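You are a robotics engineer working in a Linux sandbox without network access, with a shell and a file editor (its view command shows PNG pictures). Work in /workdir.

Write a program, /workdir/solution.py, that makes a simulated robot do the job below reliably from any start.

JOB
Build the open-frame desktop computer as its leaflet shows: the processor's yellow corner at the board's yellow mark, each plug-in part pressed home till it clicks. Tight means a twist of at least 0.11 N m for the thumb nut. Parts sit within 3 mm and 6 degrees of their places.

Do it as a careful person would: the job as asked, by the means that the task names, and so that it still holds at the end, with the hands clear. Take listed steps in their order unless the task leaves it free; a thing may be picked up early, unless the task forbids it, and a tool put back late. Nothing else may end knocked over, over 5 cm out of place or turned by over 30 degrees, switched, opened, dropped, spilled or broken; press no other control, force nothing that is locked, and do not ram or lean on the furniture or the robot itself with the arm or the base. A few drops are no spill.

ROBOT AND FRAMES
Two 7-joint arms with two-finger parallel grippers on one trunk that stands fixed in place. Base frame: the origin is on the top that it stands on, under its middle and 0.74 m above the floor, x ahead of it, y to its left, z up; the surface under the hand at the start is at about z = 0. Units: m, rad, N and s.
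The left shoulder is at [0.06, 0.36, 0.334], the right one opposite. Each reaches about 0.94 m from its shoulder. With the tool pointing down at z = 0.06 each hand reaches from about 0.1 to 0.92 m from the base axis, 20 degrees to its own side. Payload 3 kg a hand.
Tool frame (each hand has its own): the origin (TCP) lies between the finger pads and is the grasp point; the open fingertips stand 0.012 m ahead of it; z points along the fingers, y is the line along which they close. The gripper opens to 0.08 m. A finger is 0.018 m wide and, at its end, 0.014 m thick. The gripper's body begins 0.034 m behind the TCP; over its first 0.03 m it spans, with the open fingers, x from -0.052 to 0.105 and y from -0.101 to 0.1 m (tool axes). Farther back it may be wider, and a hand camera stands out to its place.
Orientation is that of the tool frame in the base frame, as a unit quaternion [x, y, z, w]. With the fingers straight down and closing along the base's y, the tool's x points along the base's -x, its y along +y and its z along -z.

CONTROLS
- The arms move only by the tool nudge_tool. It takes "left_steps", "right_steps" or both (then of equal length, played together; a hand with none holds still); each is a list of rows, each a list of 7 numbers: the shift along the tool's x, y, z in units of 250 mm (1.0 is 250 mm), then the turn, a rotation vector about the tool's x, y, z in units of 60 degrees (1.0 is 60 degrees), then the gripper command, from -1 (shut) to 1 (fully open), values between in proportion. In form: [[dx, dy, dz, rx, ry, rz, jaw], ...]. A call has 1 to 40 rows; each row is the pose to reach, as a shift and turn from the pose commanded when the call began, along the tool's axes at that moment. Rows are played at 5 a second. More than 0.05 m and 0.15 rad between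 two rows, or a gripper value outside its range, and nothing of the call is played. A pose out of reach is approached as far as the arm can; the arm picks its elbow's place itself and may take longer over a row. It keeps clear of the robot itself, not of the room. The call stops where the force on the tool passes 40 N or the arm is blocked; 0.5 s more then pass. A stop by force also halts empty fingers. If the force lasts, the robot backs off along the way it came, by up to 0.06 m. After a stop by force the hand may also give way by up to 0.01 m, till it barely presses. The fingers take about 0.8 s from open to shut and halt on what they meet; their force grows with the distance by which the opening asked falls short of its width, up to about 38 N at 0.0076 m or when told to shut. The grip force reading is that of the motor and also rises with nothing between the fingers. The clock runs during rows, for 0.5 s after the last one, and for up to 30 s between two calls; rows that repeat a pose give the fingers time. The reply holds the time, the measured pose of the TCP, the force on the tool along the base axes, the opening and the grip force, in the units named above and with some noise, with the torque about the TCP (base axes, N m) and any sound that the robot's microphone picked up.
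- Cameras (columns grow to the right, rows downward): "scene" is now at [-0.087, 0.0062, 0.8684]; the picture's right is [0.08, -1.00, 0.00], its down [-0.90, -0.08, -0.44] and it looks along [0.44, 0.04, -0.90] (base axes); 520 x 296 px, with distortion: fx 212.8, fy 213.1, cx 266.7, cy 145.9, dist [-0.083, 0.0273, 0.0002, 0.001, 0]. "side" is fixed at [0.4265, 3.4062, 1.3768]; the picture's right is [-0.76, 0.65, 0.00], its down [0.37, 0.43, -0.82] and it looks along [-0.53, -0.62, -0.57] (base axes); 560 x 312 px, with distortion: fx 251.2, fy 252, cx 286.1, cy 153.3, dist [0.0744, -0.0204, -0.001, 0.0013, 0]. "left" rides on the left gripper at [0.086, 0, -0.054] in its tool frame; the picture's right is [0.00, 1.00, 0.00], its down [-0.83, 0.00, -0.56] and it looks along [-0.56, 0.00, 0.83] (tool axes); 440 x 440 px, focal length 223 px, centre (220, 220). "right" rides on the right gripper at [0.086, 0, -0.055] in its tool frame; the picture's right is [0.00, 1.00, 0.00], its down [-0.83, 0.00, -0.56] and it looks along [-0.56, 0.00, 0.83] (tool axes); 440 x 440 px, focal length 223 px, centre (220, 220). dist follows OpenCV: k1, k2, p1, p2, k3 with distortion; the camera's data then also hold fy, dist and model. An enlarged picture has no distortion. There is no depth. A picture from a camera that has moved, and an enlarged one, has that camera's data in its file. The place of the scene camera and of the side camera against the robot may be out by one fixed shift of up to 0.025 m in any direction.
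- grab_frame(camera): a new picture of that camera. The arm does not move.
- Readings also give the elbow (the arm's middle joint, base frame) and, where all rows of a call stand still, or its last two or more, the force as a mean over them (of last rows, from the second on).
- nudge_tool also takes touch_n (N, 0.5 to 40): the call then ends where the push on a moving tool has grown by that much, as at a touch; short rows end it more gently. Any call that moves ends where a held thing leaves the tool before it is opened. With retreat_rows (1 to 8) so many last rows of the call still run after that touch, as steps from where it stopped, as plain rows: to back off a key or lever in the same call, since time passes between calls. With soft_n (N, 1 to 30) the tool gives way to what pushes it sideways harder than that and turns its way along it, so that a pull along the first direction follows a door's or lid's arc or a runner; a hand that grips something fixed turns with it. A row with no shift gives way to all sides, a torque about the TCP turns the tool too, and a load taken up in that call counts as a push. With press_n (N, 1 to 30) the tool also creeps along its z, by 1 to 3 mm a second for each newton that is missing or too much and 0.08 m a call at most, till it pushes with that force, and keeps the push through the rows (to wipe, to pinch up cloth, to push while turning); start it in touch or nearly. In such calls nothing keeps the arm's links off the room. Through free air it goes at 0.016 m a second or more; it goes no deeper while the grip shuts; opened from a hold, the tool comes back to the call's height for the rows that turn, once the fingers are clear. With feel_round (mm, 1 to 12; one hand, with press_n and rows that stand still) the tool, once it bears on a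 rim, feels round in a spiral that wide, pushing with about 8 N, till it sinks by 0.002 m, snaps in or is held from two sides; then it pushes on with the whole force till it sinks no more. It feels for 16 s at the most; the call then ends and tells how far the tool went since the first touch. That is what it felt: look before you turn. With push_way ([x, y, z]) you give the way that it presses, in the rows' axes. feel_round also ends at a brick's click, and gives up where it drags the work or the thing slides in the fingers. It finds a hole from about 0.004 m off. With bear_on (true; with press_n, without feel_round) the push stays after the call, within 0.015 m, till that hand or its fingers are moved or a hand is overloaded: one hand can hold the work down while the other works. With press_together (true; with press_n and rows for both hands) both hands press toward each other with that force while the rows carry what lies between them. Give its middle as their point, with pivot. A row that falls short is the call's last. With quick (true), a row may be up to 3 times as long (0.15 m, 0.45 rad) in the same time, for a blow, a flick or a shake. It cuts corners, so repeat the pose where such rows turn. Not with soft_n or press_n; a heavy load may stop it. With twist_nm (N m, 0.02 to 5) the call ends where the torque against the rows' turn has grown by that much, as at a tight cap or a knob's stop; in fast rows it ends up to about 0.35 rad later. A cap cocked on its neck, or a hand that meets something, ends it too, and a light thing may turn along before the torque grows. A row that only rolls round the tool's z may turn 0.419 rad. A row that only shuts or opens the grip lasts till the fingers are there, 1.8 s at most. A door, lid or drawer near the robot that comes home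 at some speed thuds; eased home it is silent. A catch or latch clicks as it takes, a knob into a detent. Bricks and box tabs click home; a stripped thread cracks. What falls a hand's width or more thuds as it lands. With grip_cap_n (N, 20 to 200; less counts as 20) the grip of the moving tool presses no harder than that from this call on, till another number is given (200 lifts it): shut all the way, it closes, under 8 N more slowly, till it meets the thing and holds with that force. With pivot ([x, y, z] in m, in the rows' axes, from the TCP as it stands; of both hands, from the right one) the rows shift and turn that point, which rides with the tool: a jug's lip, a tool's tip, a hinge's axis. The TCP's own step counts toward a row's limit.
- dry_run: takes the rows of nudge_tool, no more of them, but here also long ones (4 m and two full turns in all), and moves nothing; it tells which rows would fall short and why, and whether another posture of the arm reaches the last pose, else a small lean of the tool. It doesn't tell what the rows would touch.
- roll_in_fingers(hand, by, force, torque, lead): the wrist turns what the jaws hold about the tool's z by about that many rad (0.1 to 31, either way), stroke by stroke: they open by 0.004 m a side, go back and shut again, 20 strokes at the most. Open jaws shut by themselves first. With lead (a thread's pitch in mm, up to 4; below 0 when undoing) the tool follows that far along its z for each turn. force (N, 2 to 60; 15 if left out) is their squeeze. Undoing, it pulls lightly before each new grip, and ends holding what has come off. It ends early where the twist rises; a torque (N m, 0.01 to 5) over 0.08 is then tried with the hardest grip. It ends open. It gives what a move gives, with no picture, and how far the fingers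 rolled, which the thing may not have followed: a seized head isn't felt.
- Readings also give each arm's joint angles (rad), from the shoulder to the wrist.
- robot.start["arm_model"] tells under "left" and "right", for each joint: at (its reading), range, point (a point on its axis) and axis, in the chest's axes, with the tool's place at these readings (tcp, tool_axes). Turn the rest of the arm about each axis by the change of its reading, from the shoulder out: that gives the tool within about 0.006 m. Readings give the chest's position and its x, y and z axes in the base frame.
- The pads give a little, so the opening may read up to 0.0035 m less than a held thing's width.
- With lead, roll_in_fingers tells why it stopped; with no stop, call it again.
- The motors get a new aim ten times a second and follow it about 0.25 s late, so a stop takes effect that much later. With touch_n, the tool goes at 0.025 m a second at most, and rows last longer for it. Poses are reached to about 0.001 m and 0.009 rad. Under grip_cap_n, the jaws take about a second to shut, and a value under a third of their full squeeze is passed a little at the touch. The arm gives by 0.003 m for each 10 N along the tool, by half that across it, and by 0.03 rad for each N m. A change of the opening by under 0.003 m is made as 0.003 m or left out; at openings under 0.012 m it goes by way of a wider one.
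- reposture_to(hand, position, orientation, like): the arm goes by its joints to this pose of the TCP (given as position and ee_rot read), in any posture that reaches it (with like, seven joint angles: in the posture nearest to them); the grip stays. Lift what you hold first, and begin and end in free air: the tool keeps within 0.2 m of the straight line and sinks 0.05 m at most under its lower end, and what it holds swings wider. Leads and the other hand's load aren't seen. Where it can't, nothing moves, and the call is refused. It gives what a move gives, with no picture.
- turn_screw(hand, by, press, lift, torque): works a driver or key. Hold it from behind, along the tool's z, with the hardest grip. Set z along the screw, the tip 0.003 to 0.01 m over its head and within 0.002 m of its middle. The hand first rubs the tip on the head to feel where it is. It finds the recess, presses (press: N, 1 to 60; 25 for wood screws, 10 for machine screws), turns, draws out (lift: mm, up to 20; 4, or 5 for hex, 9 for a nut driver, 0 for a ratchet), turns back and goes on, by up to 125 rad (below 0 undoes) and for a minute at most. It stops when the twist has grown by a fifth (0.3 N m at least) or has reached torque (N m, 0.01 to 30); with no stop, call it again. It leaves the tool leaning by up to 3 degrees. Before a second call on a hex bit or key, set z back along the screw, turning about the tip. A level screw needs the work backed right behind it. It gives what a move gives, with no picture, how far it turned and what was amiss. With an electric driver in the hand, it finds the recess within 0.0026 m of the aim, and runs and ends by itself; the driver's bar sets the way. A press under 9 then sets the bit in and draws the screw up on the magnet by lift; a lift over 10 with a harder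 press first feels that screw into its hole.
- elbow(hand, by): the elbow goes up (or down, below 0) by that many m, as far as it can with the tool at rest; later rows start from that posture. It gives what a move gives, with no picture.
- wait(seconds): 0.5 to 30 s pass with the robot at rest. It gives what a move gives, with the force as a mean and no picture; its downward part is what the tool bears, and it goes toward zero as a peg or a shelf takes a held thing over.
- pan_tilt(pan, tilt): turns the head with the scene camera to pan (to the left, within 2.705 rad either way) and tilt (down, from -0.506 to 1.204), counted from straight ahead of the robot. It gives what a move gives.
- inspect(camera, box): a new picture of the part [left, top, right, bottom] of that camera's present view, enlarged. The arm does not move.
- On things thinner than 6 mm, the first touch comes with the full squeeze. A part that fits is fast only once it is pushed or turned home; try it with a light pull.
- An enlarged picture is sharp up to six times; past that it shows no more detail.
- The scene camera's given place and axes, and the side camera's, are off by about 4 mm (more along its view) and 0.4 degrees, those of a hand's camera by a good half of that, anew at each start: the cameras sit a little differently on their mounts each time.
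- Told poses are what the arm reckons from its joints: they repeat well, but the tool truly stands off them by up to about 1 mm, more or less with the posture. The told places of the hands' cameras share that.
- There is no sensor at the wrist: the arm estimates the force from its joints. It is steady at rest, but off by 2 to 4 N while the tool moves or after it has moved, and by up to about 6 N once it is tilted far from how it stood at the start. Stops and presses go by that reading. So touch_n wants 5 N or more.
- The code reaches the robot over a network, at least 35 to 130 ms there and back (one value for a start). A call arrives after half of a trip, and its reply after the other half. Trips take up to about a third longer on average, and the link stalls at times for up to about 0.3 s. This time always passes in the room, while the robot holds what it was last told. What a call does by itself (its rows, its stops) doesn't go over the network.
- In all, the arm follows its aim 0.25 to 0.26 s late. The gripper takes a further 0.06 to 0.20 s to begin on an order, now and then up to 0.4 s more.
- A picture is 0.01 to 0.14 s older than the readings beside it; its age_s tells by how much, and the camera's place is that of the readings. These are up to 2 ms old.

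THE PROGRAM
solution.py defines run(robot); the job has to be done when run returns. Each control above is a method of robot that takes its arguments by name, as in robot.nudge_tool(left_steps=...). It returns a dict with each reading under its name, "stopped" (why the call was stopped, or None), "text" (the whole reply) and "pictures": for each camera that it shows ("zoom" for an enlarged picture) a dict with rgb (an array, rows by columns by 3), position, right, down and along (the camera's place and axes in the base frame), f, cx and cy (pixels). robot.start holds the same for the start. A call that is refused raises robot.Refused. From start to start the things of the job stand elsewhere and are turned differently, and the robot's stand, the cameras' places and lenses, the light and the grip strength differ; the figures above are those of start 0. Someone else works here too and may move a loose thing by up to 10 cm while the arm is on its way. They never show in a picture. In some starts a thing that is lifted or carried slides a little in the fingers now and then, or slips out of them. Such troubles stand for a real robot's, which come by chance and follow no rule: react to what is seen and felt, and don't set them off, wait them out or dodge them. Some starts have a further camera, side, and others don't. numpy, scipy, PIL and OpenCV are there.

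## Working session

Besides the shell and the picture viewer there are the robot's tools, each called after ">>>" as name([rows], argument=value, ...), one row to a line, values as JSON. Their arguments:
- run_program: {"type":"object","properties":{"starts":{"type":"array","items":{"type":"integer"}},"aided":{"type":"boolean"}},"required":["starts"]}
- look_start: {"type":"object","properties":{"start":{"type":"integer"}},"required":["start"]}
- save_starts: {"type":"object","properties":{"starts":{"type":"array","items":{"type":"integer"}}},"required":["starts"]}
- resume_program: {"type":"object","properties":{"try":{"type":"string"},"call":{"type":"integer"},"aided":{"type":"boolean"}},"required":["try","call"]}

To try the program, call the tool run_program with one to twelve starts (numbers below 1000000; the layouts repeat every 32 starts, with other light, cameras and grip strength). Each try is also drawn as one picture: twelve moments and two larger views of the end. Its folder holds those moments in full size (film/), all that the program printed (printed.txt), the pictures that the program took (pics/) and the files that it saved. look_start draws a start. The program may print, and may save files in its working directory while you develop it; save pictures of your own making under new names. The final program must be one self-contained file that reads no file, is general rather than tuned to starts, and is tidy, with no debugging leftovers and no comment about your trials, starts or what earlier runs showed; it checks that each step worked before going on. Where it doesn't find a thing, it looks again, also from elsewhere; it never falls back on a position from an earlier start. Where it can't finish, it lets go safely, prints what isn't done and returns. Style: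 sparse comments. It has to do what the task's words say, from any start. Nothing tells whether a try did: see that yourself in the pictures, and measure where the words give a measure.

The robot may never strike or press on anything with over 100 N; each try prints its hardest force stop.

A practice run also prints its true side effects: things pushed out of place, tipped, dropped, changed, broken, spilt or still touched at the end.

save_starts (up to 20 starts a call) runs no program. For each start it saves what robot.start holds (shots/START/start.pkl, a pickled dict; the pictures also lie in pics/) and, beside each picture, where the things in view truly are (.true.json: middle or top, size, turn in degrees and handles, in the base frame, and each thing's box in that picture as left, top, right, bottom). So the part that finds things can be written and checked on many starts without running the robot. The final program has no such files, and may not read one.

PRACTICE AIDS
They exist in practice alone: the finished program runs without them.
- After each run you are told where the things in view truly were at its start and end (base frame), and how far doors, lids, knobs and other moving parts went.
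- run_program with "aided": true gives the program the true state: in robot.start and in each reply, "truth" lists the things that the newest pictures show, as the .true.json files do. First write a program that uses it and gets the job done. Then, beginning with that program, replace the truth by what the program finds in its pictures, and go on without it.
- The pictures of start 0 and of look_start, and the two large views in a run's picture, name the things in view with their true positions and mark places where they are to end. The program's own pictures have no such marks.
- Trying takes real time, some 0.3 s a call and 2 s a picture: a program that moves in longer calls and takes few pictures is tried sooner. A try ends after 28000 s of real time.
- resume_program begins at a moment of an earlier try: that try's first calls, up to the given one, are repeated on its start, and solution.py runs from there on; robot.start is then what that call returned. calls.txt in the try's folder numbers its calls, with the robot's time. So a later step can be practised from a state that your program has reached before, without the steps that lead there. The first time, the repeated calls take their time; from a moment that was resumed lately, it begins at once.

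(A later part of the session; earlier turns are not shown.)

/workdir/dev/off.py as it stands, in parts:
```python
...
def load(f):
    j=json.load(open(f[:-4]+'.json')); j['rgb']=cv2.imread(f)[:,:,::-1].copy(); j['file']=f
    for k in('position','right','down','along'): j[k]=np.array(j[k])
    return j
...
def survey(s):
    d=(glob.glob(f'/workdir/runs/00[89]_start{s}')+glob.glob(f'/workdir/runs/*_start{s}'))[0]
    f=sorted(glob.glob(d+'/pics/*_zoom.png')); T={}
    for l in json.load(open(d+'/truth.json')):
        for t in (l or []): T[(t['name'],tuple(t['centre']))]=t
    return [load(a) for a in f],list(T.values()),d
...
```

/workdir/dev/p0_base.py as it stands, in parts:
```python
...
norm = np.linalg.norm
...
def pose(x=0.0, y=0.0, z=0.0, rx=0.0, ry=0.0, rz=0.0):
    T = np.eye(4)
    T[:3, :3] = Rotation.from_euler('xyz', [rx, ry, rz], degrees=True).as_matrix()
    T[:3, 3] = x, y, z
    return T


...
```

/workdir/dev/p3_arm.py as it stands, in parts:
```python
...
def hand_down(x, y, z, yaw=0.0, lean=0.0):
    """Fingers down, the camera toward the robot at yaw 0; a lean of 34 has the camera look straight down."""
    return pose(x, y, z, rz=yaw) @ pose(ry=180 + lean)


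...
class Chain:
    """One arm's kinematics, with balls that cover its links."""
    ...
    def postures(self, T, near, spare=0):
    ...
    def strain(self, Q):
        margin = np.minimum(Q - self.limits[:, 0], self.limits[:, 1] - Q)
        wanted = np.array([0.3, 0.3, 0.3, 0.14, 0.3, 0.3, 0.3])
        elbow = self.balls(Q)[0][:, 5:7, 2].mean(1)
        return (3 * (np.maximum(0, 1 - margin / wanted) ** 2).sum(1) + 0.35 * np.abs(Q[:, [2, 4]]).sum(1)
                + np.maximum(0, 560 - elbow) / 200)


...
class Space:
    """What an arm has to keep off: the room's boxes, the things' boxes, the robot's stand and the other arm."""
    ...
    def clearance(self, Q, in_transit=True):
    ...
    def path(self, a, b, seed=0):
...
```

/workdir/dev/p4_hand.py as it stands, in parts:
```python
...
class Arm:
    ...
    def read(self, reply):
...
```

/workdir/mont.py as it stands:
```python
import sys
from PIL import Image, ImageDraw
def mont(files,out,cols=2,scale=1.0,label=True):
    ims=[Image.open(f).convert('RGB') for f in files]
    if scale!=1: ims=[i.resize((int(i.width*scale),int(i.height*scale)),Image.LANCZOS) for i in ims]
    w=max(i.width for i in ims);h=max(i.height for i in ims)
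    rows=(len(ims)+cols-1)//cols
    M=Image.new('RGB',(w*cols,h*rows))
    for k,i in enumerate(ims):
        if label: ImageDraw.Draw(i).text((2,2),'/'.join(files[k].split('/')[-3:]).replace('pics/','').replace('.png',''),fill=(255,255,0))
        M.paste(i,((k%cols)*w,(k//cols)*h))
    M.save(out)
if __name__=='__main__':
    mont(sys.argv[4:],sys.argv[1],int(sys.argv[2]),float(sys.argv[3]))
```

```bash
cd /workdir; grep -v 'picture\|found' runs/011_start0/log.txt | cut -c1-260
```

```text
#4 pan_tilt {'pan': 0, 'tilt': 1.05} z 480.3 F [0.7, 1.8, 0.2] M [-0.21, 0.07, 0.05] w 79.9 
overview [('frame', np.float64(1.09), [357.82, 71.34, -0.01, -0.05, 0.0, -91.6]), ('main board', np.float64(0.48), [350.63, 321.96, 23.0, -0.0, -0.0, -92.91]), ('card holder', np.float64(1.14), [357.39, -187.12, -0.0, -0.01, -0.01, -90.45])] 0.73 [588.77, 80.6
calibration view 0 34 0.65 [347.94, 331.23, 24.36, 0.1, -0.33, -91.84]
go failed left [347.94, 331.23, 103.0, 180.0, 0.0, 180.0] False
calibration view 80 0 0.57 [343.31, 330.46, 25.7, 0.16, 0.23, -91.89]
calibration view -80 0 0.57 [347.91, 329.38, 26.32, 0.15, -0.32, -91.76]
calibration view 0 34 0.57 [347.87, 331.55, 24.99, -0.07, -0.04, -91.72]
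calibration view 45 10 0.58 [345.22, 331.23, 25.68, 0.0, 0.4, -91.71]
calibration left [-2.4  -1.73  2.    0.11  0.1  -0.13  1.81  0.51 -0.02  0.    0.    0.07] [0.42 0.36 0.6  0.17 0.35 0.09]
survey frame 0.6 [363.02, 76.62, 0.06, -0.02, -0.0, -91.78] [355.12, 80.61, -0.01, -0.05, 0.0, -91.6]
survey card holder 0.47 [359.96, -182.62, 0.21, 0.03, 0.08, -90.35] [354.7, -177.85, -0.0, -0.01, -0.01, -90.45]
== checkpoint survey call 51 t 67.4 real 42
plan spacer 2.34 left grip [0.0, 0.0, 18.0, 180.0, 0.0, 180.0] depth 8 open 22.0 [514.26, 214.74, 16.37, 179.08, 0.55, 180.0]
#52 nudge_tool {} z 479.6 F [0.0, -0.8, -0.4] M [-0.12, 0.08, 0.07] w 50.0 left joints allow a turn about the tool's z of: [5.061, -2.443]
#57 nudge_tool {} z 73.2 F [0.7, -0.6, 0.2] M [0.05, 0.12, 0.05] w 50.0 left joints allow a turn about the tool's z of: [4.712, -2.443]
#58 nudge_tool {'touch_n': 8} z 42.1 F [0.0, -0.8, 0.5] M [-0.09, -0.08, 0.11] w 50.0 left joints allow a turn about the tool's z of: [4.712, -2.618]
locate spacer 0.46 [517.44, 216.38, -1.48, 0.91, -0.58, -0.0] moved [ 3.01  1.36  0.1  -0.   -0.03  0.  ]
#60 nudge_tool {} z 42.2 F [0.0, -0.7, 0.5] M [-0.08, -0.09, 0.11] w 21.8 left joints allow a turn about the tool's z of: [4.712, -2.618]
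#61 nudge_tool {} z 42.2 F [0.1, -0.8, 0.7] M [-0.01, -0.08, 0.12] w 21.8 left joints allow a turn about the tool's z of: [4.712, -2.618]
#62 nudge_tool {'touch_n': 7} z 16.6 F [1.0, -0.9, 0.2] M [0.15, 0.09, 0.06] w 21.8 left joints allow a turn about the tool's z of: [4.712, -2.618]
at grip [ 0.06  0.2  -0.08 -0.12  0.12 -0.11]
#63 nudge_tool {} z 16.6 F [1.1, -1.0, 0.3] M [0.14, 0.12, 0.06] w 10.4 left joints allow a turn about the tool's z of: [4.712, -2.618]
width 10.4 for 12.0 [ 0.16  0.2  -0.08 -0.12  0.12 -0.11]
#64 nudge_tool {} z 41.4 F [-0.3, -1.4, -1.0] M [0.14, -0.07, 0.05] w 10.4 left joints allow a turn about the tool's z of: [4.712, -2.618]
#65 nudge_tool {} z 52.1 F [0.8, -1.5, -0.7] M [0.17, 0.06, 0.01] w 10.4 left joints allow a turn about the tool's z of: [4.712, -2.443]
regard spacer 0.56 [-0.16  0.08 -0.26 -0.01 -0.79 -0.  ] 0.85 [ 2.84  0.11 -2.22  0.53  0.44  0.01]
#70 nudge_tool {} z 103.2 F [1.6, -0.7, 0.4] M [0.13, -0.01, 0.13] w 10.4 left joints allow a turn about the tool's z of: [4.712, -1.745]
#71 nudge_tool {'touch_n': 8} z 73.7 F [1.4, -0.5, -0.2] M [-0.05, -0.05, 0.08] w 10.4 left joints allow a turn about the tool's z of: [4.014, -1.571]
base 0.37 [-0.93  1.36  2.2  -0.03  0.01  0.68]
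regard spacer 0.58 [-0.03 -0.22 -0.12  0.16 -0.54  0.01] 0.91 [ 3.43 -0.38 -2.43  0.45  1.15  0.02]
#74 nudge_tool {} z 76.0 F [1.6, 0.1, 0.7] M [-0.12, 0.05, 0.09] w 10.4 left joints allow a turn about the tool's z of: [4.014, -1.571]
#75 nudge_tool {} z 60.2 F [0.1, -0.7, 0.8] M [0.01, 0.09, -0.03] w 10.4 left joints allow a turn about the tool's z of: [4.538, -2.443]
offset [ 0.24 -0.19 30.22  0.03 -0.05 -0.22]
#76 nudge_tool {'touch_n': 7} z 54.2 F [0.0, -0.4, -0.2] M [-0.06, 0.08, -0.06] w 10.4 left joints allow a turn about the tool's z of: [4.712, -2.443] | stopped in row 1 (left hand): the force on the tool changed by as much as was asked; the commanded pose now
offset [ 0.4  -0.03 24.22  0.03 -0.05 -0.22]
#77 nudge_tool {} z 54.1 F [-0.1, -0.5, 0.1] M [-0.06, 0.09, -0.05] w 16.6 left joints allow a turn about the tool's z of: [4.712, -2.443]
#78 nudge_tool {} z 99.0 F [0.2, -0.9, -0.6] M [0.03, -0.02, 0.07] w 16.6 left joints allow a turn about the tool's z of: [4.538, -1.745]
plan spacer 2.29 left grip [0.0, 0.0, 18.0, 180.0, 0.0, 180.0] depth 8 open 28.0 [186.31, 145.36, 16.81, -178.73, 0.29, -180.0]
#79 nudge_tool {} z 98.8 F [0.3, -0.8, -0.7] M [0.03, -0.01, 0.06] w 50.3 left joints allow a turn about the tool's z of: [4.538, -1.745]
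#84 nudge_tool {} z 72.2 F [1.1, -0.7, -0.3] M [0.09, -0.04, 0.1] w 50.3 left hand out of reach, approached as far as the arm can: row 2 (row 2: joint 1, 4 at its end (1 is at the shoulder); short by 0.008 m and 0.0 rad) | left joints allow a turn about the to
#85 nudge_tool {'touch_n': 8} z 42.4 F [0.5, -0.8, 0.1] M [-0.02, -0.02, 0.12] w 50.3 left joints allow a turn about the tool's z of: [3.491, -2.269]
locate spacer 0.58 [185.73, 147.73, 1.12, -1.19, -0.18, 0.0] moved [-0.66  2.72  2.37  0.08  0.11  0.  ]
#87 nudge_tool {} z 42.3 F [0.4, -0.7, 0.2] M [-0.03, -0.04, 0.14] w 28.5 left joints allow a turn about the tool's z of: [3.491, -2.269]
#88 nudge_tool {} z 44.3 F [0.8, -0.8, -0.2] M [-0.05, 0.06, 0.05] w 28.5 left joints allow a turn about the tool's z of: [3.491, -2.269]
#89 nudge_tool {'touch_n': 7} z 17.8 F [-0.1, -0.7, -0.2] M [-0.03, -0.04, 0.04] w 28.5 left joints allow a turn about the tool's z of: [3.491, -2.443]
at grip [-27.72   0.12   1.4    0.07  -0.16   0.23]
#90 nudge_tool {} z 17.9 F [-0.2, -0.7, -0.3] M [-0.05, -0.03, 0.03] w 0.0 left joints allow a turn about the tool's z of: [3.491, -2.443]
width 0.0 for 12.0 [-27.72   0.12   1.3    0.07  -0.04   0.23]
#91 nudge_tool {} z 44.2 F [0.2, -0.8, -0.3] M [-0.02, -0.06, -0.06] w 0.0 left joints allow a turn about the tool's z of: [3.316, -2.269]
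#92 nudge_tool {} z 53.2 F [0.4, -1.3, -0.6] M [0.14, -0.01, 0.0] w 0.0 left joints allow a turn about the tool's z of: [3.665, -2.094]
regard spacer 0.03 [ 0.   -0.06 -0.   -0.    0.04 -0.03] 0.03 [ 0.36 -0.1   0.31  0.   -0.17 -0.05]
#98 nudge_tool {} z 105.2 F [0.8, -1.1, -1.0] M [0.09, -0.12, 0.04] w 0.0 left joints allow a turn about the tool's z of: [4.887, -1.745]
#99 nudge_tool {'touch_n': 8} z 75.3 F [0.3, -1.7, 0.1] M [0.07, -0.08, 0.14] w 0.0 left joints allow a turn about the tool's z of: [4.887, -2.443]
base 0.64 [-0.65 -0.47 -1.19 -0.08 -0.03  0.04]
regard spacer 0.07 [ 0.21 -0.02  0.11 -0.01 -0.5  -0.01] 0.07 [-1.38 -0.14  1.88 -0.02 -2.17 -0.07]
#102 nudge_tool {} z 73.9 F [0.7, -1.2, 0.2] M [0.1, -0.03, 0.02] w 0.0 left joints allow a turn about the tool's z of: [4.887, -2.443]
#103 nudge_tool {} z 57.7 F [-0.1, -1.3, 0.9] M [-0.01, -0.01, -0.02] w 0.0 left joints allow a turn about the tool's z of: [4.887, -2.443]
offset [-0.44 -0.4  29.86  0.19 -0.08  0.07]
#104 nudge_tool {'touch_n': 7} z 24.8 F [-1.1, -0.1, 4.3] M [0.0, 0.03, 0.25] w 0.0 left joints allow a turn about the tool's z of: [4.887, -2.443]
offset [ 0.26 -0.22 -3.04  0.19 -0.08  0.07]
#105 nudge_tool {} z 24.8 F [0.5, -0.1, 3.1] M [0.0, 0.04, 0.15] w 11.8 left joints allow a turn about the tool's z of: [4.887, -2.443]
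#106 nudge_tool {} z 68.8 F [-0.1, 0.1, -0.8] M [-0.13, -0.06, -0.02] w 11.8 left joints allow a turn about the tool's z of: [4.887, -2.443]
#107 nudge_tool {} z 79.0 F [0.3, -0.4, -0.9] M [0.0, -0.02, 0.0] w 11.8 left joints allow a turn about the tool's z of: [4.887, -2.443]
plan spacer 2.29 left grip [0.0, 0.0, 18.0, 180.0, 0.0, 180.0] depth 8 open 28.0 [185.15, 210.09, 17.72, -179.52, 0.16, -180.0]
#108 nudge_tool {} z 78.8 F [0.4, -0.3, -0.8] M [-0.02, 0.01, 0.0] w 50.0 left joints allow a turn about the tool's z of: [4.887, -2.443]
#113 nudge_tool {} z 73.8 F [0.9, -0.1, 0.2] M [-0.04, 0.02, 0.09] w 50.0 left joints allow a turn about the tool's z of: [0.349, -0.175]
#114 nudge_tool {'touch_n': 8} z 43.6 F [0.9, -0.9, 0.9] M [-0.03, 0.01, 0.04] w 50.0 left joints allow a turn about the tool's z of: [0.349, -0.175]
locate spacer 0.74 [186.41, 211.19, 0.48, -0.37, -0.19, 0.0] moved [ 1.21  1.24  0.76  0.12 -0.03 -0.  ]
#116 nudge_tool {} z 43.5 F [1.0, -0.6, 0.9] M [-0.07, 0.03, 0.05] w 28.1 left joints allow a turn about the tool's z of: [0.349, -0.175]
#117 nudge_tool {} z 44.2 F [1.1, -1.4, 0.8] M [0.1, -0.11, 0.06] w 28.1 left joints allow a turn about the tool's z of: [0.175, -0.175]
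#118 nudge_tool {'touch_n': 7} z 18.7 F [1.1, -0.8, -0.3] M [-0.09, 0.12, 0.14] w 28.1 left joints allow a turn about the tool's z of: [0.175, -0.175]
at grip [ 0.25 -0.2  -0.22  0.09  0.08  0.23]
#119 nudge_tool {} z 18.6 F [1.0, -0.8, -0.4] M [-0.07, 0.12, 0.15] w 10.7 left joints allow a turn about the tool's z of: [0.175, -0.175]
width 10.7 for 12.0 [ 0.25 -0.1  -0.12  0.09  0.08  0.23]
#120 nudge_tool {} z 44.1 F [0.6, -0.4, -0.5] M [-0.1, -0.04, -0.13] w 10.7 left joints allow a turn about the tool's z of: [0.175, -0.175]
regard spacer 0.88 [-0.08  0.08 -0.08 -0.18  0.34 -0.  ] 0.88 [-0.1   0.05 -0.07 -0.3   0.41 -0.  ]
#126 nudge_tool {} z 106.1 F [1.6, -0.3, 0.8] M [0.03, 0.05, 0.08] w 10.7 left joints allow a turn about the tool's z of: [4.712, -1.047]
#127 nudge_tool {'touch_n': 8} z 75.9 F [0.0, -0.8, -0.3] M [-0.05, 0.0, -0.02] w 10.7 left joints allow a turn about the tool's z of: [5.411, -1.92]
base 0.43 [-0.59  1.68  1.88 -0.    0.01 -0.08]
regard spacer 0.89 [ 0.35  0.28 -0.1   0.1  -0.08 -0.  ] 0.9 [ 0.52  0.29 -0.2   0.18 -0.22 -0.  ]
#130 nudge_tool {} z 76.6 F [-0.2, -1.0, -0.3] M [-0.02, -0.08, 0.02] w 10.7 left joints allow a turn about the tool's z of: [5.411, -1.92]
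#131 nudge_tool {} z 61.0 F [0.8, -1.0, 0.8] M [-0.06, -0.03, 0.01] w 10.7 left joints allow a turn about the tool's z of: [5.411, -1.92]
offset [ 0.04 -0.19 29.86 -0.17 -0.17 -0.11]
#132 nudge_tool {'touch_n': 7} z 40.8 F [0.1, -0.2, 2.4] M [-0.13, 0.1, 0.12] w 3.7 left joints allow a turn about the tool's z of: [5.411, -1.92] | stopped in row 2 (left hand): the force on the tool changed by as much as was asked; the commanded pose now lie
offset [-0.06  0.18  9.66 -0.05 -0.17  0.  ]
#133 nudge_tool {} z 40.7 F [0.5, -0.8, 1.0] M [-0.18, 0.05, 0.14] w 11.8 left joints allow a turn about the tool's z of: [5.411, -1.92]
#134 nudge_tool {} z 85.8 F [0.5, -0.5, 0.4] M [-0.03, -0.01, 0.02] w 11.8 left joints allow a turn about the tool's z of: [5.411, -1.222]
plan spacer 2.03 left grip [0.0, 0.0, 18.0, 180.0, 0.0, 180.0] depth 8 open 28.0 [545.63, 463.79, 15.5, 179.95, 1.77, -150.0]
#135 nudge_tool {} z 85.8 F [0.6, -0.3, 0.0] M [-0.05, 0.01, 0.03] w 50.0 left joints allow a turn about the tool's z of: [5.411, -1.222]
#139 nudge_tool {} z 73.4 F [0.9, -0.3, 0.1] M [-0.05, 0.02, 0.05] w 50.0 left joints allow a turn about the tool's z of: [4.712, -2.443]
#140 nudge_tool {'touch_n': 8} z 41.8 F [0.6, -0.1, 0.3] M [0.05, 0.09, 0.16] w 50.0 left joints allow a turn about the tool's z of: [4.712, -2.443]
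locate spacer 0.47 [546.74, 466.98, -1.61, 0.14, -1.66, 30.0] moved [ 2.02  2.19  0.82  0.09  0.11 -0.  ]
#142 nudge_tool {} z 41.7 F [0.7, -0.2, 0.2] M [0.06, 0.09, 0.15] w 27.8 left joints allow a turn about the tool's z of: [4.712, -2.443]
#143 nudge_tool {} z 42.8 F [0.3, -1.2, -0.8] M [0.07, 0.01, 0.12] w 27.8 left joints allow a turn about the tool's z of: [4.712, -2.443]
#144 nudge_tool {'touch_n': 7} z 16.4 F [-0.1, -0.6, 0.6] M [-0.01, -0.02, 0.07] w 27.8 left joints allow a turn about the tool's z of: [4.712, -2.618]
at grip [ 0.31  0.09 -0.03  0.   -0.04 -0.02]
#145 nudge_tool {} z 16.5 F [-0.2, -0.7, 0.7] M [0.01, -0.02, 0.07] w 10.4 left joints allow a turn about the tool's z of: [4.712, -2.618]
width 10.4 for 12.0 [ 0.31  0.09 -0.13  0.   -0.04 -0.02]
#146 nudge_tool {} z 41.6 F [1.1, -0.2, -1.3] M [-0.01, 0.18, 0.03] w 10.4 left joints allow a turn about the tool's z of: [4.712, -2.443]
#147 nudge_tool {} z 51.1 F [0.7, -0.7, -0.5] M [-0.02, 0.0, 0.06] w 10.4 left joints allow a turn about the tool's z of: [4.712, -2.443]
regard spacer 0.37 [-0.34 -0.03 -0.19 -0.07 -0.36 -0.  ] 0.84 [ 2.02 -0.07 -2.61  0.1   1.6  -0.  ]
#152 nudge_tool {} z 107.5 F [0.4, -0.2, 0.1] M [-0.12, -0.01, 0.12] w 10.4 left joints allow a turn about the tool's z of: [5.061, -2.094]
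#153 nudge_tool {'touch_n': 8} z 77.2 F [-0.2, -0.2, 0.4] M [-0.04, -0.07, 0.0] w 10.4 left joints allow a turn about the tool's z of: [5.061, -2.094]
base 0.55 [-1.49 -1.47 -0.99 -0.    0.03  0.19]
regard spacer 0.38 [-0.11 -0.1   0.02 -0.09 -0.16 -0.  ] 0.89 [ 2.39 -0.06 -2.49  0.2   1.68 -0.02]
#156 nudge_tool {} z 76.3 F [0.3, 0.0, 0.5] M [-0.12, 0.06, 0.05] w 10.4 left joints allow a turn about the tool's z of: [5.061, -2.094]
#157 nudge_tool {} z 60.1 F [0.9, -0.9, 1.2] M [-0.13, 0.13, 0.08] w 10.4 left joints allow a turn about the tool's z of: [5.061, -2.094]
offset [-0.5  -0.19 29.97 -0.18 -0.06  0.15]
#158 nudge_tool {'touch_n': 7} z 53.8 F [1.6, -0.5, 2.0] M [-0.15, 0.05, 0.15] w 10.4 left joints allow a turn about the tool's z of: [5.061, -2.094] | stopped in row 1 (left hand): the force on the tool changed by as much as was asked; the commanded pose now 
offset [ 0.2  -0.14 23.67 -0.07 -0.06 -0.08]
#159 nudge_tool {} z 53.7 F [1.6, -0.2, 1.2] M [-0.16, 0.06, 0.15] w 16.6 left joints allow a turn about the tool's z of: [5.061, -2.094]
#160 nudge_tool {} z 98.9 F [0.4, -1.9, 0.1] M [0.13, 0.12, 0.02] w 16.6 left joints allow a turn about the tool's z of: [5.061, -2.094]
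== checkpoint spacers call 160 t 205.9 real 108
plan main board 1.47 left grip [-72.65, 2.4, 20.0, 180.0, 0.0, -90.0] depth 22 open 40.7 [350.15, 401.96, 42.98, 180.0, 0.0, 178.36]
#161 nudge_tool {} z 98.8 F [0.3, -1.8, 0.0] M [0.12, 0.09, 0.02] w 50.3 left joints allow a turn about the tool's z of: [5.061, -2.094]
#165 nudge_tool {} z 113.1 F [1.3, -1.4, 0.3] M [0.17, 0.15, 0.04] w 50.3 left joints allow a turn about the tool's z of: [3.142, -3.142]
#166 nudge_tool {'touch_n': 8} z 82.9 F [0.5, -1.1, -0.2] M [0.07, -0.06, 0.28] w 50.3 left joints allow a turn about the tool's z of: [3.142, -3.142]
locate main board 0.52 [345.96, 329.79, 23.48, -0.23, -0.31, -91.74] moved [-0.38  0.27  0.5  -0.23 -0.31 -0.1 ]
#168 nudge_tool {} z 82.8 F [0.5, -1.1, 0.0] M [0.07, -0.05, 0.25] w 40.3 left joints allow a turn about the tool's z of: [3.142, -3.142]
#169 nudge_tool {} z 82.9 F [0.6, -0.5, 0.3] M [-0.04, 0.0, 0.27] w 40.3 left joints allow a turn about the tool's z of: [3.316, -3.142]
#170 nudge_tool {'touch_n': 7} z 42.9 F [0.1, -0.5, 0.5] M [-0.03, -0.05, 0.2] w 40.3 left joints allow a turn about the tool's z of: [4.189, -3.142]
at grip [-0.34  0.37  0.18  0.03 -0.12 -0.02]
#171 nudge_tool {} z 42.9 F [0.0, -0.8, 0.5] M [-0.02, -0.05, 0.18] w 24.8 left joints allow a turn about the tool's z of: [4.189, -3.142]
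width 24.8 for 24.7 [-0.35  0.27  0.18  0.03 -0.12  0.09]
#172 nudge_tool {} z 68.6 F [-0.1, -1.1, -4.1] M [0.21, -0.1, -0.07] w 24.8 left joints allow a turn about the tool's z of: [3.316, -3.142]
regard main board 0.61 [ 0.24  0.37  0.14 -0.09 -0.36 -0.06] 0.61 [ 0.25  0.38  0.19 -0.06 -0.36 -0.08]
#177 nudge_tool {} z 110.2 F [0.5, -0.8, -3.4] M [0.32, 0.0, 0.02] w 24.8 left joints allow a turn about the tool's z of: [4.189, -1.396]
#178 nudge_tool {'touch_n': 8} z 81.2 F [0.6, -0.7, -3.6] M [0.17, -0.03, -0.04] w 24.8 left joints allow a turn about the tool's z of: [5.061, -1.571]
base 0.74 [ 0.1   2.4   0.37 -0.05  0.03 -0.27]
regard main board 0.62 [ 0.11 -0.2   0.07  0.12 -0.02 -0.05] 0.62 [ 0.13 -0.19  0.14  0.16 -0.06 -0.08]
#181 nudge_tool {} z 81.3 F [0.5, -0.2, -3.4] M [0.04, -0.01, 0.0] w 24.8 left joints allow a turn about the tool's z of: [4.363, -1.571]
#182 nudge_tool {} z 65.7 F [0.5, -0.8, -3.8] M [0.1, -0.16, 0.08] w 24.8 left joints allow a turn about the tool's z of: [5.061, -2.269]
offset [ 0.08 -0.13 16.53  0.01 -0.13  0.17]
#183 nudge_tool {'touch_n': 7} z 47.8 F [1.1, -1.1, -3.4] M [0.07, 0.1, 0.09] w 24.8 left joints allow a turn about the tool's z of: [5.061, -2.443] | stopped in row 1 (left hand): the force on the tool changed by as much as was asked; the commanded pose now l
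offset [-0.22 -0.09 -1.22 -0.11 -0.25  0.06]
#184 nudge_tool {} z 48.0 F [1.0, -1.3, -1.3] M [-0.03, 0.09, 0.04] w 31.1 left joints allow a turn about the tool's z of: [5.061, -2.443]
#185 nudge_tool {} z 94.0 F [1.4, -1.5, -1.0] M [-0.02, 0.1, 0.01] w 31.1 left joints allow a turn about the tool's z of: [4.189, -1.571]
== checkpoint board call 185 t 235.9 real 126
calibration view 0 34 0.52 [361.61, 77.56, 24.01, -1.3, -1.28, -91.73]
calibration view 0 0 0.47 [363.42, 77.69, 26.3, -2.59, -1.31, -91.31]
calibration view 80 0 0.33 [364.07, 78.54, 27.87, -0.31, 0.15, -91.38]
calibration view -80 0 0.39 [361.69, 79.36, 27.76, -2.92, -1.55, -91.2]
calibration view 0 34 0.42 [362.55, 77.55, 26.72, -3.31, -0.73, -91.58]
calibration view 45 10 0.44 [363.88, 78.25, 25.41, -0.79, -0.7, -92.02]
calibration view -45 10 0.47 [362.13, 77.58, 24.62, -1.87, -2.6, -91.59]
calibration right [ 0.45 -1.55 -2.43 -0.6   0.2   0.55 -1.25  0.61 -1.34 -0.09 -0.05 -0.57] [0.47 0.93 1.62 2.63 2.67 0.48]
== checkpoint right call 204 t 265.5 real 139
```

```bash
cd /workdir; R=runs/011_start0; grep -h 'stopped in\|out of reach' $R/full.txt | cut -c1-420; ls $R/*.jpg | xargs -n1 basename | tr '\n' ' '; python3 mont.py v/a.png 4 0.6 $R/059_loc*.jpg $R/066_held.jpg $R/072_base*.jpg $R/115_loc*.jpg $R/141_loc*.jpg $R/128_base*.jpg
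```

```text
stopped in row 1 (left hand): the force on the tool changed by as much as was asked; the commanded pose now lies on the row's line, as far along as the tool got
left hand out of reach, approached as far as the arm can: row 2 (row 2: joint 1, 4 at its end (1 is at the shoulder); short by 0.008 m and 0.0 rad)
stopped in row 2 (left hand): the force on the tool changed by as much as was asked; the commanded pose now lies on the row's line, as far along as the tool got
stopped in row 1 (left hand): the force on the tool changed by as much as was asked; the commanded pose now lies on the row's line, as far along as the tool got
stopped in row 1 (left hand): the force on the tool changed by as much as was asked; the commanded pose now lies on the row's line, as far along as the tool got
059_loc0.jpg 059_loc1.jpg 066_held.jpg 072_base0.jpg 072_base1.jpg 073_held.jpg 086_loc0.jpg 086_loc1.jpg 093_held.jpg 100_base0.jpg 100_base1.jpg 101_held.jpg 115_loc0.jpg 115_loc1.jpg 121_held.jpg 128_base0.jpg 128_base1.jpg 129_held.jpg 141_loc0.jpg 141_loc1.jpg 148_held.jpg 154_base0.jpg 154_base1.jpg 155_held.jpg 167_loc0.jpg 167_loc1.jpg 173_held.jpg 179_base0.jpg 179_base1.jpg 180_held.jpg 
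```

View /workdir/v/a.png

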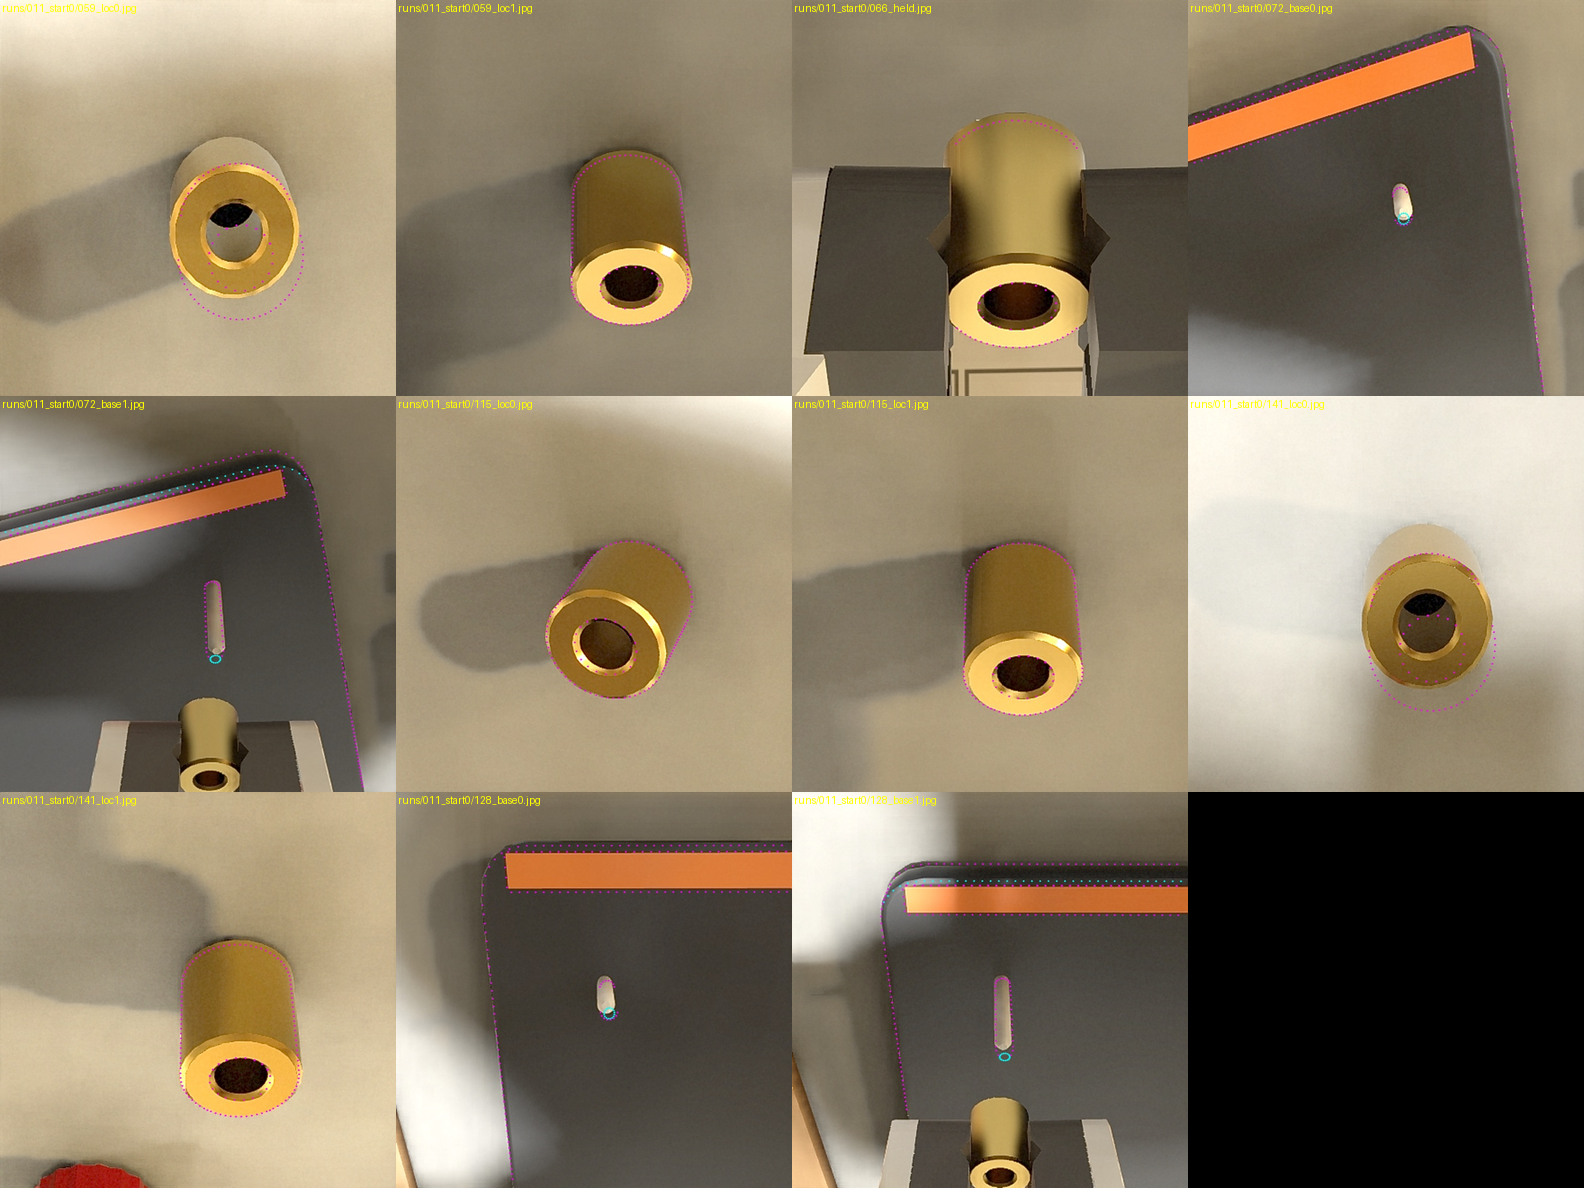

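```bash
cd /workdir; R=runs/011_start0; grep -h 'REFUSED' $R/full.txt | cut -c1-700; grep -A22 '^#132 ' $R/full.txt | grep -v 'right_\|chest\|head'; grep -A22 '^#84 ' $R/full.txt | grep  'left_joint\|^#'; grep -B22 '^#84 ' $R/full.txt | grep  'left_joint\|^#'| cut -c1-400;  grep -A22 '^#113 ' $R/full.txt | grep  'left_joint'; grep picture $R/log.txt | tr '\n' ' '; ls $R/pics | grep zoom.png | tr '\n' ' '; python3 mont.py v/a.png 4 0.9 $R/pics/0{86,87}_zoom.png $R/pics/1{18,19,50,51,79,80}_zoom.png 2>&1 | tail -1
```

```text
#11 reposture_to {'hand': 'left', 'position': [0.34793829955909505, 0.33123380824355547, 0.10299838927787176], 'like': [-1.943069770364949, 0.6020533494410265, 1.6807463727977014, 2.960222820212803, -1.2141875600885186, 0.6443515349555626, 0.8956793198475925], 'orientation': [0.0, 1.0, 0.0, 6.123233995736766e-17]} REFUSED it found no way there; nothing moved
#13 reposture_to {'hand': 'left', 'position': [0.34793829955909505, 0.33123380824355547, 0.10299838927787176], 'like': [-1.943069770364949, 0.6020533494410265, 1.6807463727977014, 2.960222820212803, -1.2141875600885186, 0.6443515349555626, 0.8956793198475925], 'orientation': [0.0, 1.0, 0.0, 6.123233995736766e-17]} REFUSED it found no way there; nothing moved
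#15 reposture_to {'hand': 'left', 'position': [0.34793829955909505, 0.33123380824355547, 0.10299838927787176], 'like': [-1.943069770364949, 0.6020533494410265, 1.6807463727977014, 2.960222820212803, -1.2141875600885186, 0.6443515349555626, 0.8956793198475925], 'orientation': [0.0, 1.0, 0.0, 6.123233995736766e-17]} REFUSED it found no way there; nothing moved
#132 nudge_tool {'left_steps': ([0.0, 0.001, 0.136, 0.0, 0.0, 0.0, -1.0], 2), 'touch_n': 7} 
t: 174.8
left_position: [0.2848, 0.0056, 0.0408]
left_ee_rot: [0.012, 1.0, -0.003, 0.003]
left_contact_force: [0.1, -0.2, 2.4]
left_moment: [-0.13, 0.1, 0.12]
left_grip_width: 0.0037
left_finger_force: 37.8
left_joint angles: [0.956, 0.316, 0.037, 2.635, -0.068, 0.185, 1.033]
left_elbow: [0.16, 0.2142, 0.6089]
left joints allow a turn about the tool's z of: [5.411, -1.92]
stopped in row 2 (left hand): the force on the tool changed by as much as was asked; the commanded pose now lies on the row's line, as far along as the tool got
#84 nudge_tool {'left_steps': ([0.24, -0.0, -0.001, 0.0, 0.0, 0.0, 0.25], 3)} 
left_joint angles: [2.85, 0.302, -1.51, 3.011, 1.297, 0.314, 0.063]
left_joint angles: [2.634, 0.145, -1.499, 3.004, 0.958, 0.183, 0.185]
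#83 inspect {'camera': 'left', 'box': [182.0681243327995, 91.37799770892909, 259.39401877775697, 168.70389215388653]} 
#84 nudge_tool {'left_steps': ([0.24, -0.0, -0.001, 0.0, 0.0, 0.0, 0.25], 3)} 
left_joint angles: [-0.171, 0.195, 1.365, 2.944, 2.206, -0.244, -1.03]
#5 picture scene #6 picture scene #8 picture left #20 picture left #22 picture left #26 picture left #29 picture left #32 picture left #34 picture left #36 picture left #38 picture left #40 picture left #42 picture left #45 picture right #47 picture right #49 picture right #51 picture right #56 picture left #59 picture left #66 picture left #69 picture left #72 picture left #73 picture left #83 picture left #86 picture left #93 picture left #97 picture left #100 picture left #101 picture left #112 picture left #115 picture left #121 picture left #125 picture left #128 picture left #129 picture left #138 picture left #141 picture left #148 picture left #151 picture left #154 picture left #155 picture left #164 picture left #167 picture left #173 picture left #176 picture left #179 picture left #180 picture left #190 picture right #192 picture right #194 picture right #197 picture right #200 picture right #202 picture right #204 picture right 006_zoom.png 007_zoom.png 010_zoom.png 024_zoom.png 027_zoom.png 032_zoom.png 036_zoom.png 039_zoom.png 042_zoom.png 044_zoom.png 046_zoom.png 049_zoom.png 051_zoom.png 055_zoom.png 057_zoom.png 059_zoom.png 062_zoom.png 069_zoom.png 072_zoom.png 080_zoom.png 084_zoom.png 087_zoom.png 088_zoom.png 100_zoom.png 104_zoom.png 112_zoom.png 117_zoom.png 120_zoom.png 121_zoom.png 134_zoom.png 137_zoom.png 144_zoom.png 149_zoom.png 152_zoom.png 153_zoom.png 163_zoom.png 167_zoom.png 174_zoom.png 178_zoom.png 181_zoom.png 182_zoom.png 192_zoom.png 195_zoom.png 202_zoom.png 205_zoom.png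 208_zoom.png 209_zoom.png 220_zoom.png 223_zoom.png 225_zoom.png 228_zoom.png 232_zoom.png 234_zoom.png 236_zoom.png FileNotFoundError: [Errno 2] No such file or directory: 'runs/011_start0/pics/086_zoom.png'
```

```bash
cd /workdir; cat > t2.py <<'E'
import sys,pickle; sys.path.insert(0,'dev')
from off import *
exec(open('dev/p3_arm.py').read())
st=pickle.load(open('shots/0/start.pkl','rb'))
ch=Chain(st['arm_model']['left'],pose(*(1000*np.array(st['chest position']))))
print(ch.points,ch.axes,ch.at)
sp=Space(ch,[(pose(3000),np.ones(3))],[],())
for z in(17,60,110):
  for r in(160,200,240,270,290,310,330,360):
    T=hand_down(60+r,360,z,0)
    Q=ch.postures(T,ch.at,400)
    if not len(Q): print(z,r,'none'); continue
    c=sp.clearance(Q,False); s=ch.strain(Q)+100*(c<0); i=s.argmin(); j=(Q[:,3]+100*(c<0)).argmin()
    print(z,r,len(Q),'%.1f'%s[i],Q[i].round(2),'%.0f'%c[i],'| min q4',Q[j].round(2),'%.1f %.0f'%(s[j],c[j]))
for s in range(16):
    P,T,d=survey(s); o=[]
    for t in T:
        c=1000*np.array(t['centre'][:2]); a,b=norm(c-(60,360)),norm(c-(60,-360))
        if min(a,b)<325 and max(a,b)>700: o.append('%s %d/%d'%(t['name'][:8],a,b))
    print(s,o)
E
python3 t2.py
```

```text
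[[ 60.  360.  334.1]
 [ 60.  360.  334.1]
 [  6.2 350.1 645.4]
 [ 86.2 364.5 659.6]
 [420.2 425.  462. ]
 [420.2 425.  462. ]
 [506.9 440.6 355.2]] [[ 0.     0.    -1.   ]
 [-0.181  0.983  0.   ]
 [ 0.17   0.031 -0.985]
 [-0.178  0.984  0.001]
 [-0.727 -0.132  0.673]
 [-0.18   0.984 -0.002]
 [-0.002  0.002  1.   ]] [-0.182 -0.174  0.003  2.484  0.004  0.83  -0.181]
17 160 187 101.1 [ 0.5   0.3  -0.17  2.92  2.56  0.09 -2.22] -14 | min q4 [ 0.22  0.3  -0.04  2.88  2.83  0.04 -2.66] 103.4 -14
17 200 223 0.8 [ 0.46  0.31 -0.11  2.86  2.3   0.04 -1.94] 22 | min q4 [-0.09  0.34 -0.04  2.76 -2.83 -0.04 -3.58] 5.2 22
17 240 235 0.7 [ 0.44  0.32 -0.08  2.83  1.93  0.03 -1.57] 60 | min q4 [-0.    0.39 -0.1   2.64 -2.83 -0.12 -3.54] 4.7 60
17 270 235 0.6 [ 0.38  0.32 -0.04  2.82  1.63  0.01 -1.29] 89 | min q4 [ 0.05  0.43 -0.13  2.54 -2.83 -0.18 -3.52] 4.5 89
17 290 231 0.4 [ 0.05  0.31 -0.27  2.9  -0.93 -0.1   0.71] 77 | min q4 [ 0.07  0.46 -0.15  2.48 -2.83 -0.22 -3.51] 4.3 94
17 310 230 0.2 [-0.    0.29 -0.    2.93 -0.   -0.08  0.  ] 94 | min q4 [ 0.09  0.49 -0.17  2.41 -2.83 -0.26 -3.5 ] 4.2 94
17 330 230 0.0 [-0.    0.31 -0.    2.87 -0.   -0.04  0.  ] 94 | min q4 [-0.11  0.52  0.18  2.35  2.83 -0.3  -2.8 ] 3.5 94
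17 360 234 0.0 [-0.    0.33 -0.    2.79 -0.    0.02  0.  ] 94 | min q4 [-0.13  0.57  0.2   2.24  2.83 -0.36 -2.81] 3.7 94
60 160 91 101.8 [-0.33  0.11  0.62  2.96  2.55 -0.11 -2.27] -12 | min q4 [ 0.16  0.12 -0.32  2.92 -2.83 -0.12 -3.6 ] 105.7 -12
60 200 105 1.1 [-0.51  0.19  0.79  2.88  2.35 -0.18 -2.09] 28 | min q4 [-0.19  0.18  0.31  2.8   2.83 -0.18 -2.72] 3.5 28
60 240 48 1.1 [-0.61  0.29  0.85  2.77  2.26 -0.28 -2.06] 68 | min q4 [ 0.2   0.25 -0.3   2.67 -2.83 -0.24 -3.53] 4.6 68
60 270 234 1.2 [-0.51  0.33  0.7   2.64  2.41 -0.32 -2.28] 98 | min q4 [-0.21  0.3   0.3   2.58  2.83 -0.29 -2.77] 3.5 98
60 290 239 0.9 [-1.58  0.36  1.22  2.91 -1.29  0.35  0.89] 81 | min q4 [ 0.22  0.34 -0.3   2.51 -2.83 -0.32 -3.5 ] 4.4 118
60 310 238 0.7 [ 1.09  0.17 -0.85  2.92  0.86  0.17 -0.61] 94 | min q4 [-0.22  0.37  0.29  2.44  2.83 -0.36 -2.79] 3.7 137
60 330 242 0.1 [-0.    0.11  0.    2.92 -0.    0.11  0.  ] 137 | min q4 [-0.22  0.41  0.29  2.38  2.83 -0.39 -2.8 ] 3.9 137
60 360 233 0.0 [-0.    0.16  0.    2.83 -0.    0.16  0.  ] 137 | min q4 [-0.22  0.47  0.29  2.27  2.83 -0.44 -2.82] 4.4 137
110 160 55 102.4 [ 1.15 -0.22 -0.91  2.98  2.61 -0.35 -2.38] -11 | min q4 [ 2.28  0.15 -2.43  2.94 -2.83 -0.32 -3.59] 106.6 -11
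110 200 70 1.8 [ 1.57 -0.2  -1.37  2.85  2.59 -0.38 -2.42] 28 | min q4 [-1.53 -0.11  1.41  2.82 -2.83 -0.36 -3.55] 5.5 28
110 240 63 2.2 [-1.2   0.24  1.38  2.73  2.55 -0.43 -2.42] 68 | min q4 [ 0.93  0.14 -1.03  2.69 -2.83 -0.39 -3.52] 5.3 68
110 270 232 2.5 [-0.94  0.26  1.1   2.62  2.61 -0.46 -2.51] 98 | min q4 [-2.48 -0.19  2.38  2.6  -2.83 -0.43 -3.51] 5.9 98
110 290 234 1.4 [-1.1  -0.8   1.49  2.95  1.31  0.83 -0.84] 53 | min q4 [ 2.58 -0.22 -2.49  2.53  2.83 -0.45 -2.78] 5.3 118
110 310 234 0.9 [-1.15 -0.58  1.46  2.91  1.13  0.64 -0.76] 93 | min q4 [-0.49  0.26  0.58  2.46  2.83 -0.48 -2.8 ] 5.0 138
110 330 231 0.4 [ 0.   -0.11 -0.    2.94 -0.    0.31  0.  ] 136 | min q4 [-2.7  -0.3   2.61  2.39 -2.83 -0.51 -3.48] 7.3 158
110 360 193 0.0 [ 0.   -0.04 -0.    2.85 -0.    0.33  0.  ] 163 | min q4 [-1.79  1.45  1.52  2.72 -1.57  1.44  0.93] 2.0 133
0 ['main boa 287/746', 'thumb nu 304/879']
1 ['memory m 720/312', 'memory m 756/308', 'boot sti 880/322', 'thumb nu 299/799', 'brass sp 284/731', 'thumb nu 238/718']
2 ['graphics 865/256', 'brass sp 184/730']
3 ['brass sp 202/783', 'brass sp 307/817', 'boot sti 768/278', 'brass sp 115/762']
4 ['graphics 920/293', 'boot sti 808/293', 'power bu 761/173', 'brass sp 214/718', 'card hol 720/272']
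5 ['main boa 268/724', 'thumb nu 147/745']
6 ['boot sti 811/316']
7 ['memory m 711/293', 'memory m 746/287', 'boot sti 869/295', 'power mo 798/311', 'power bu 753/204']
8 ['memory m 700/311', 'graphics 869/241', 'boot sti 821/295', 'brass sp 275/831', 'thumb nu 292/738']
9 ['power bu 716/186', 'drive mo 911/294']
10 ['boot sti 750/319', 'brass sp 273/869']
11 ['card hol 752/302', 'brass sp 206/737']
12 ['graphics 860/252', 'brass sp 142/714', 'thumb nu 219/765', 'thumb nu 294/788', 'wireless 767/269', 'boot sti 752/221']
13 ['brass sp 317/799', 'brass sp 303/836', 'boot sti 790/291', 'power bu 705/154', 'drive mo 852/215']
14 ['main boa 267/726', 'brass sp 216/854']
15 ['boot sti 763/286', 'thumb nu 284/801']
```

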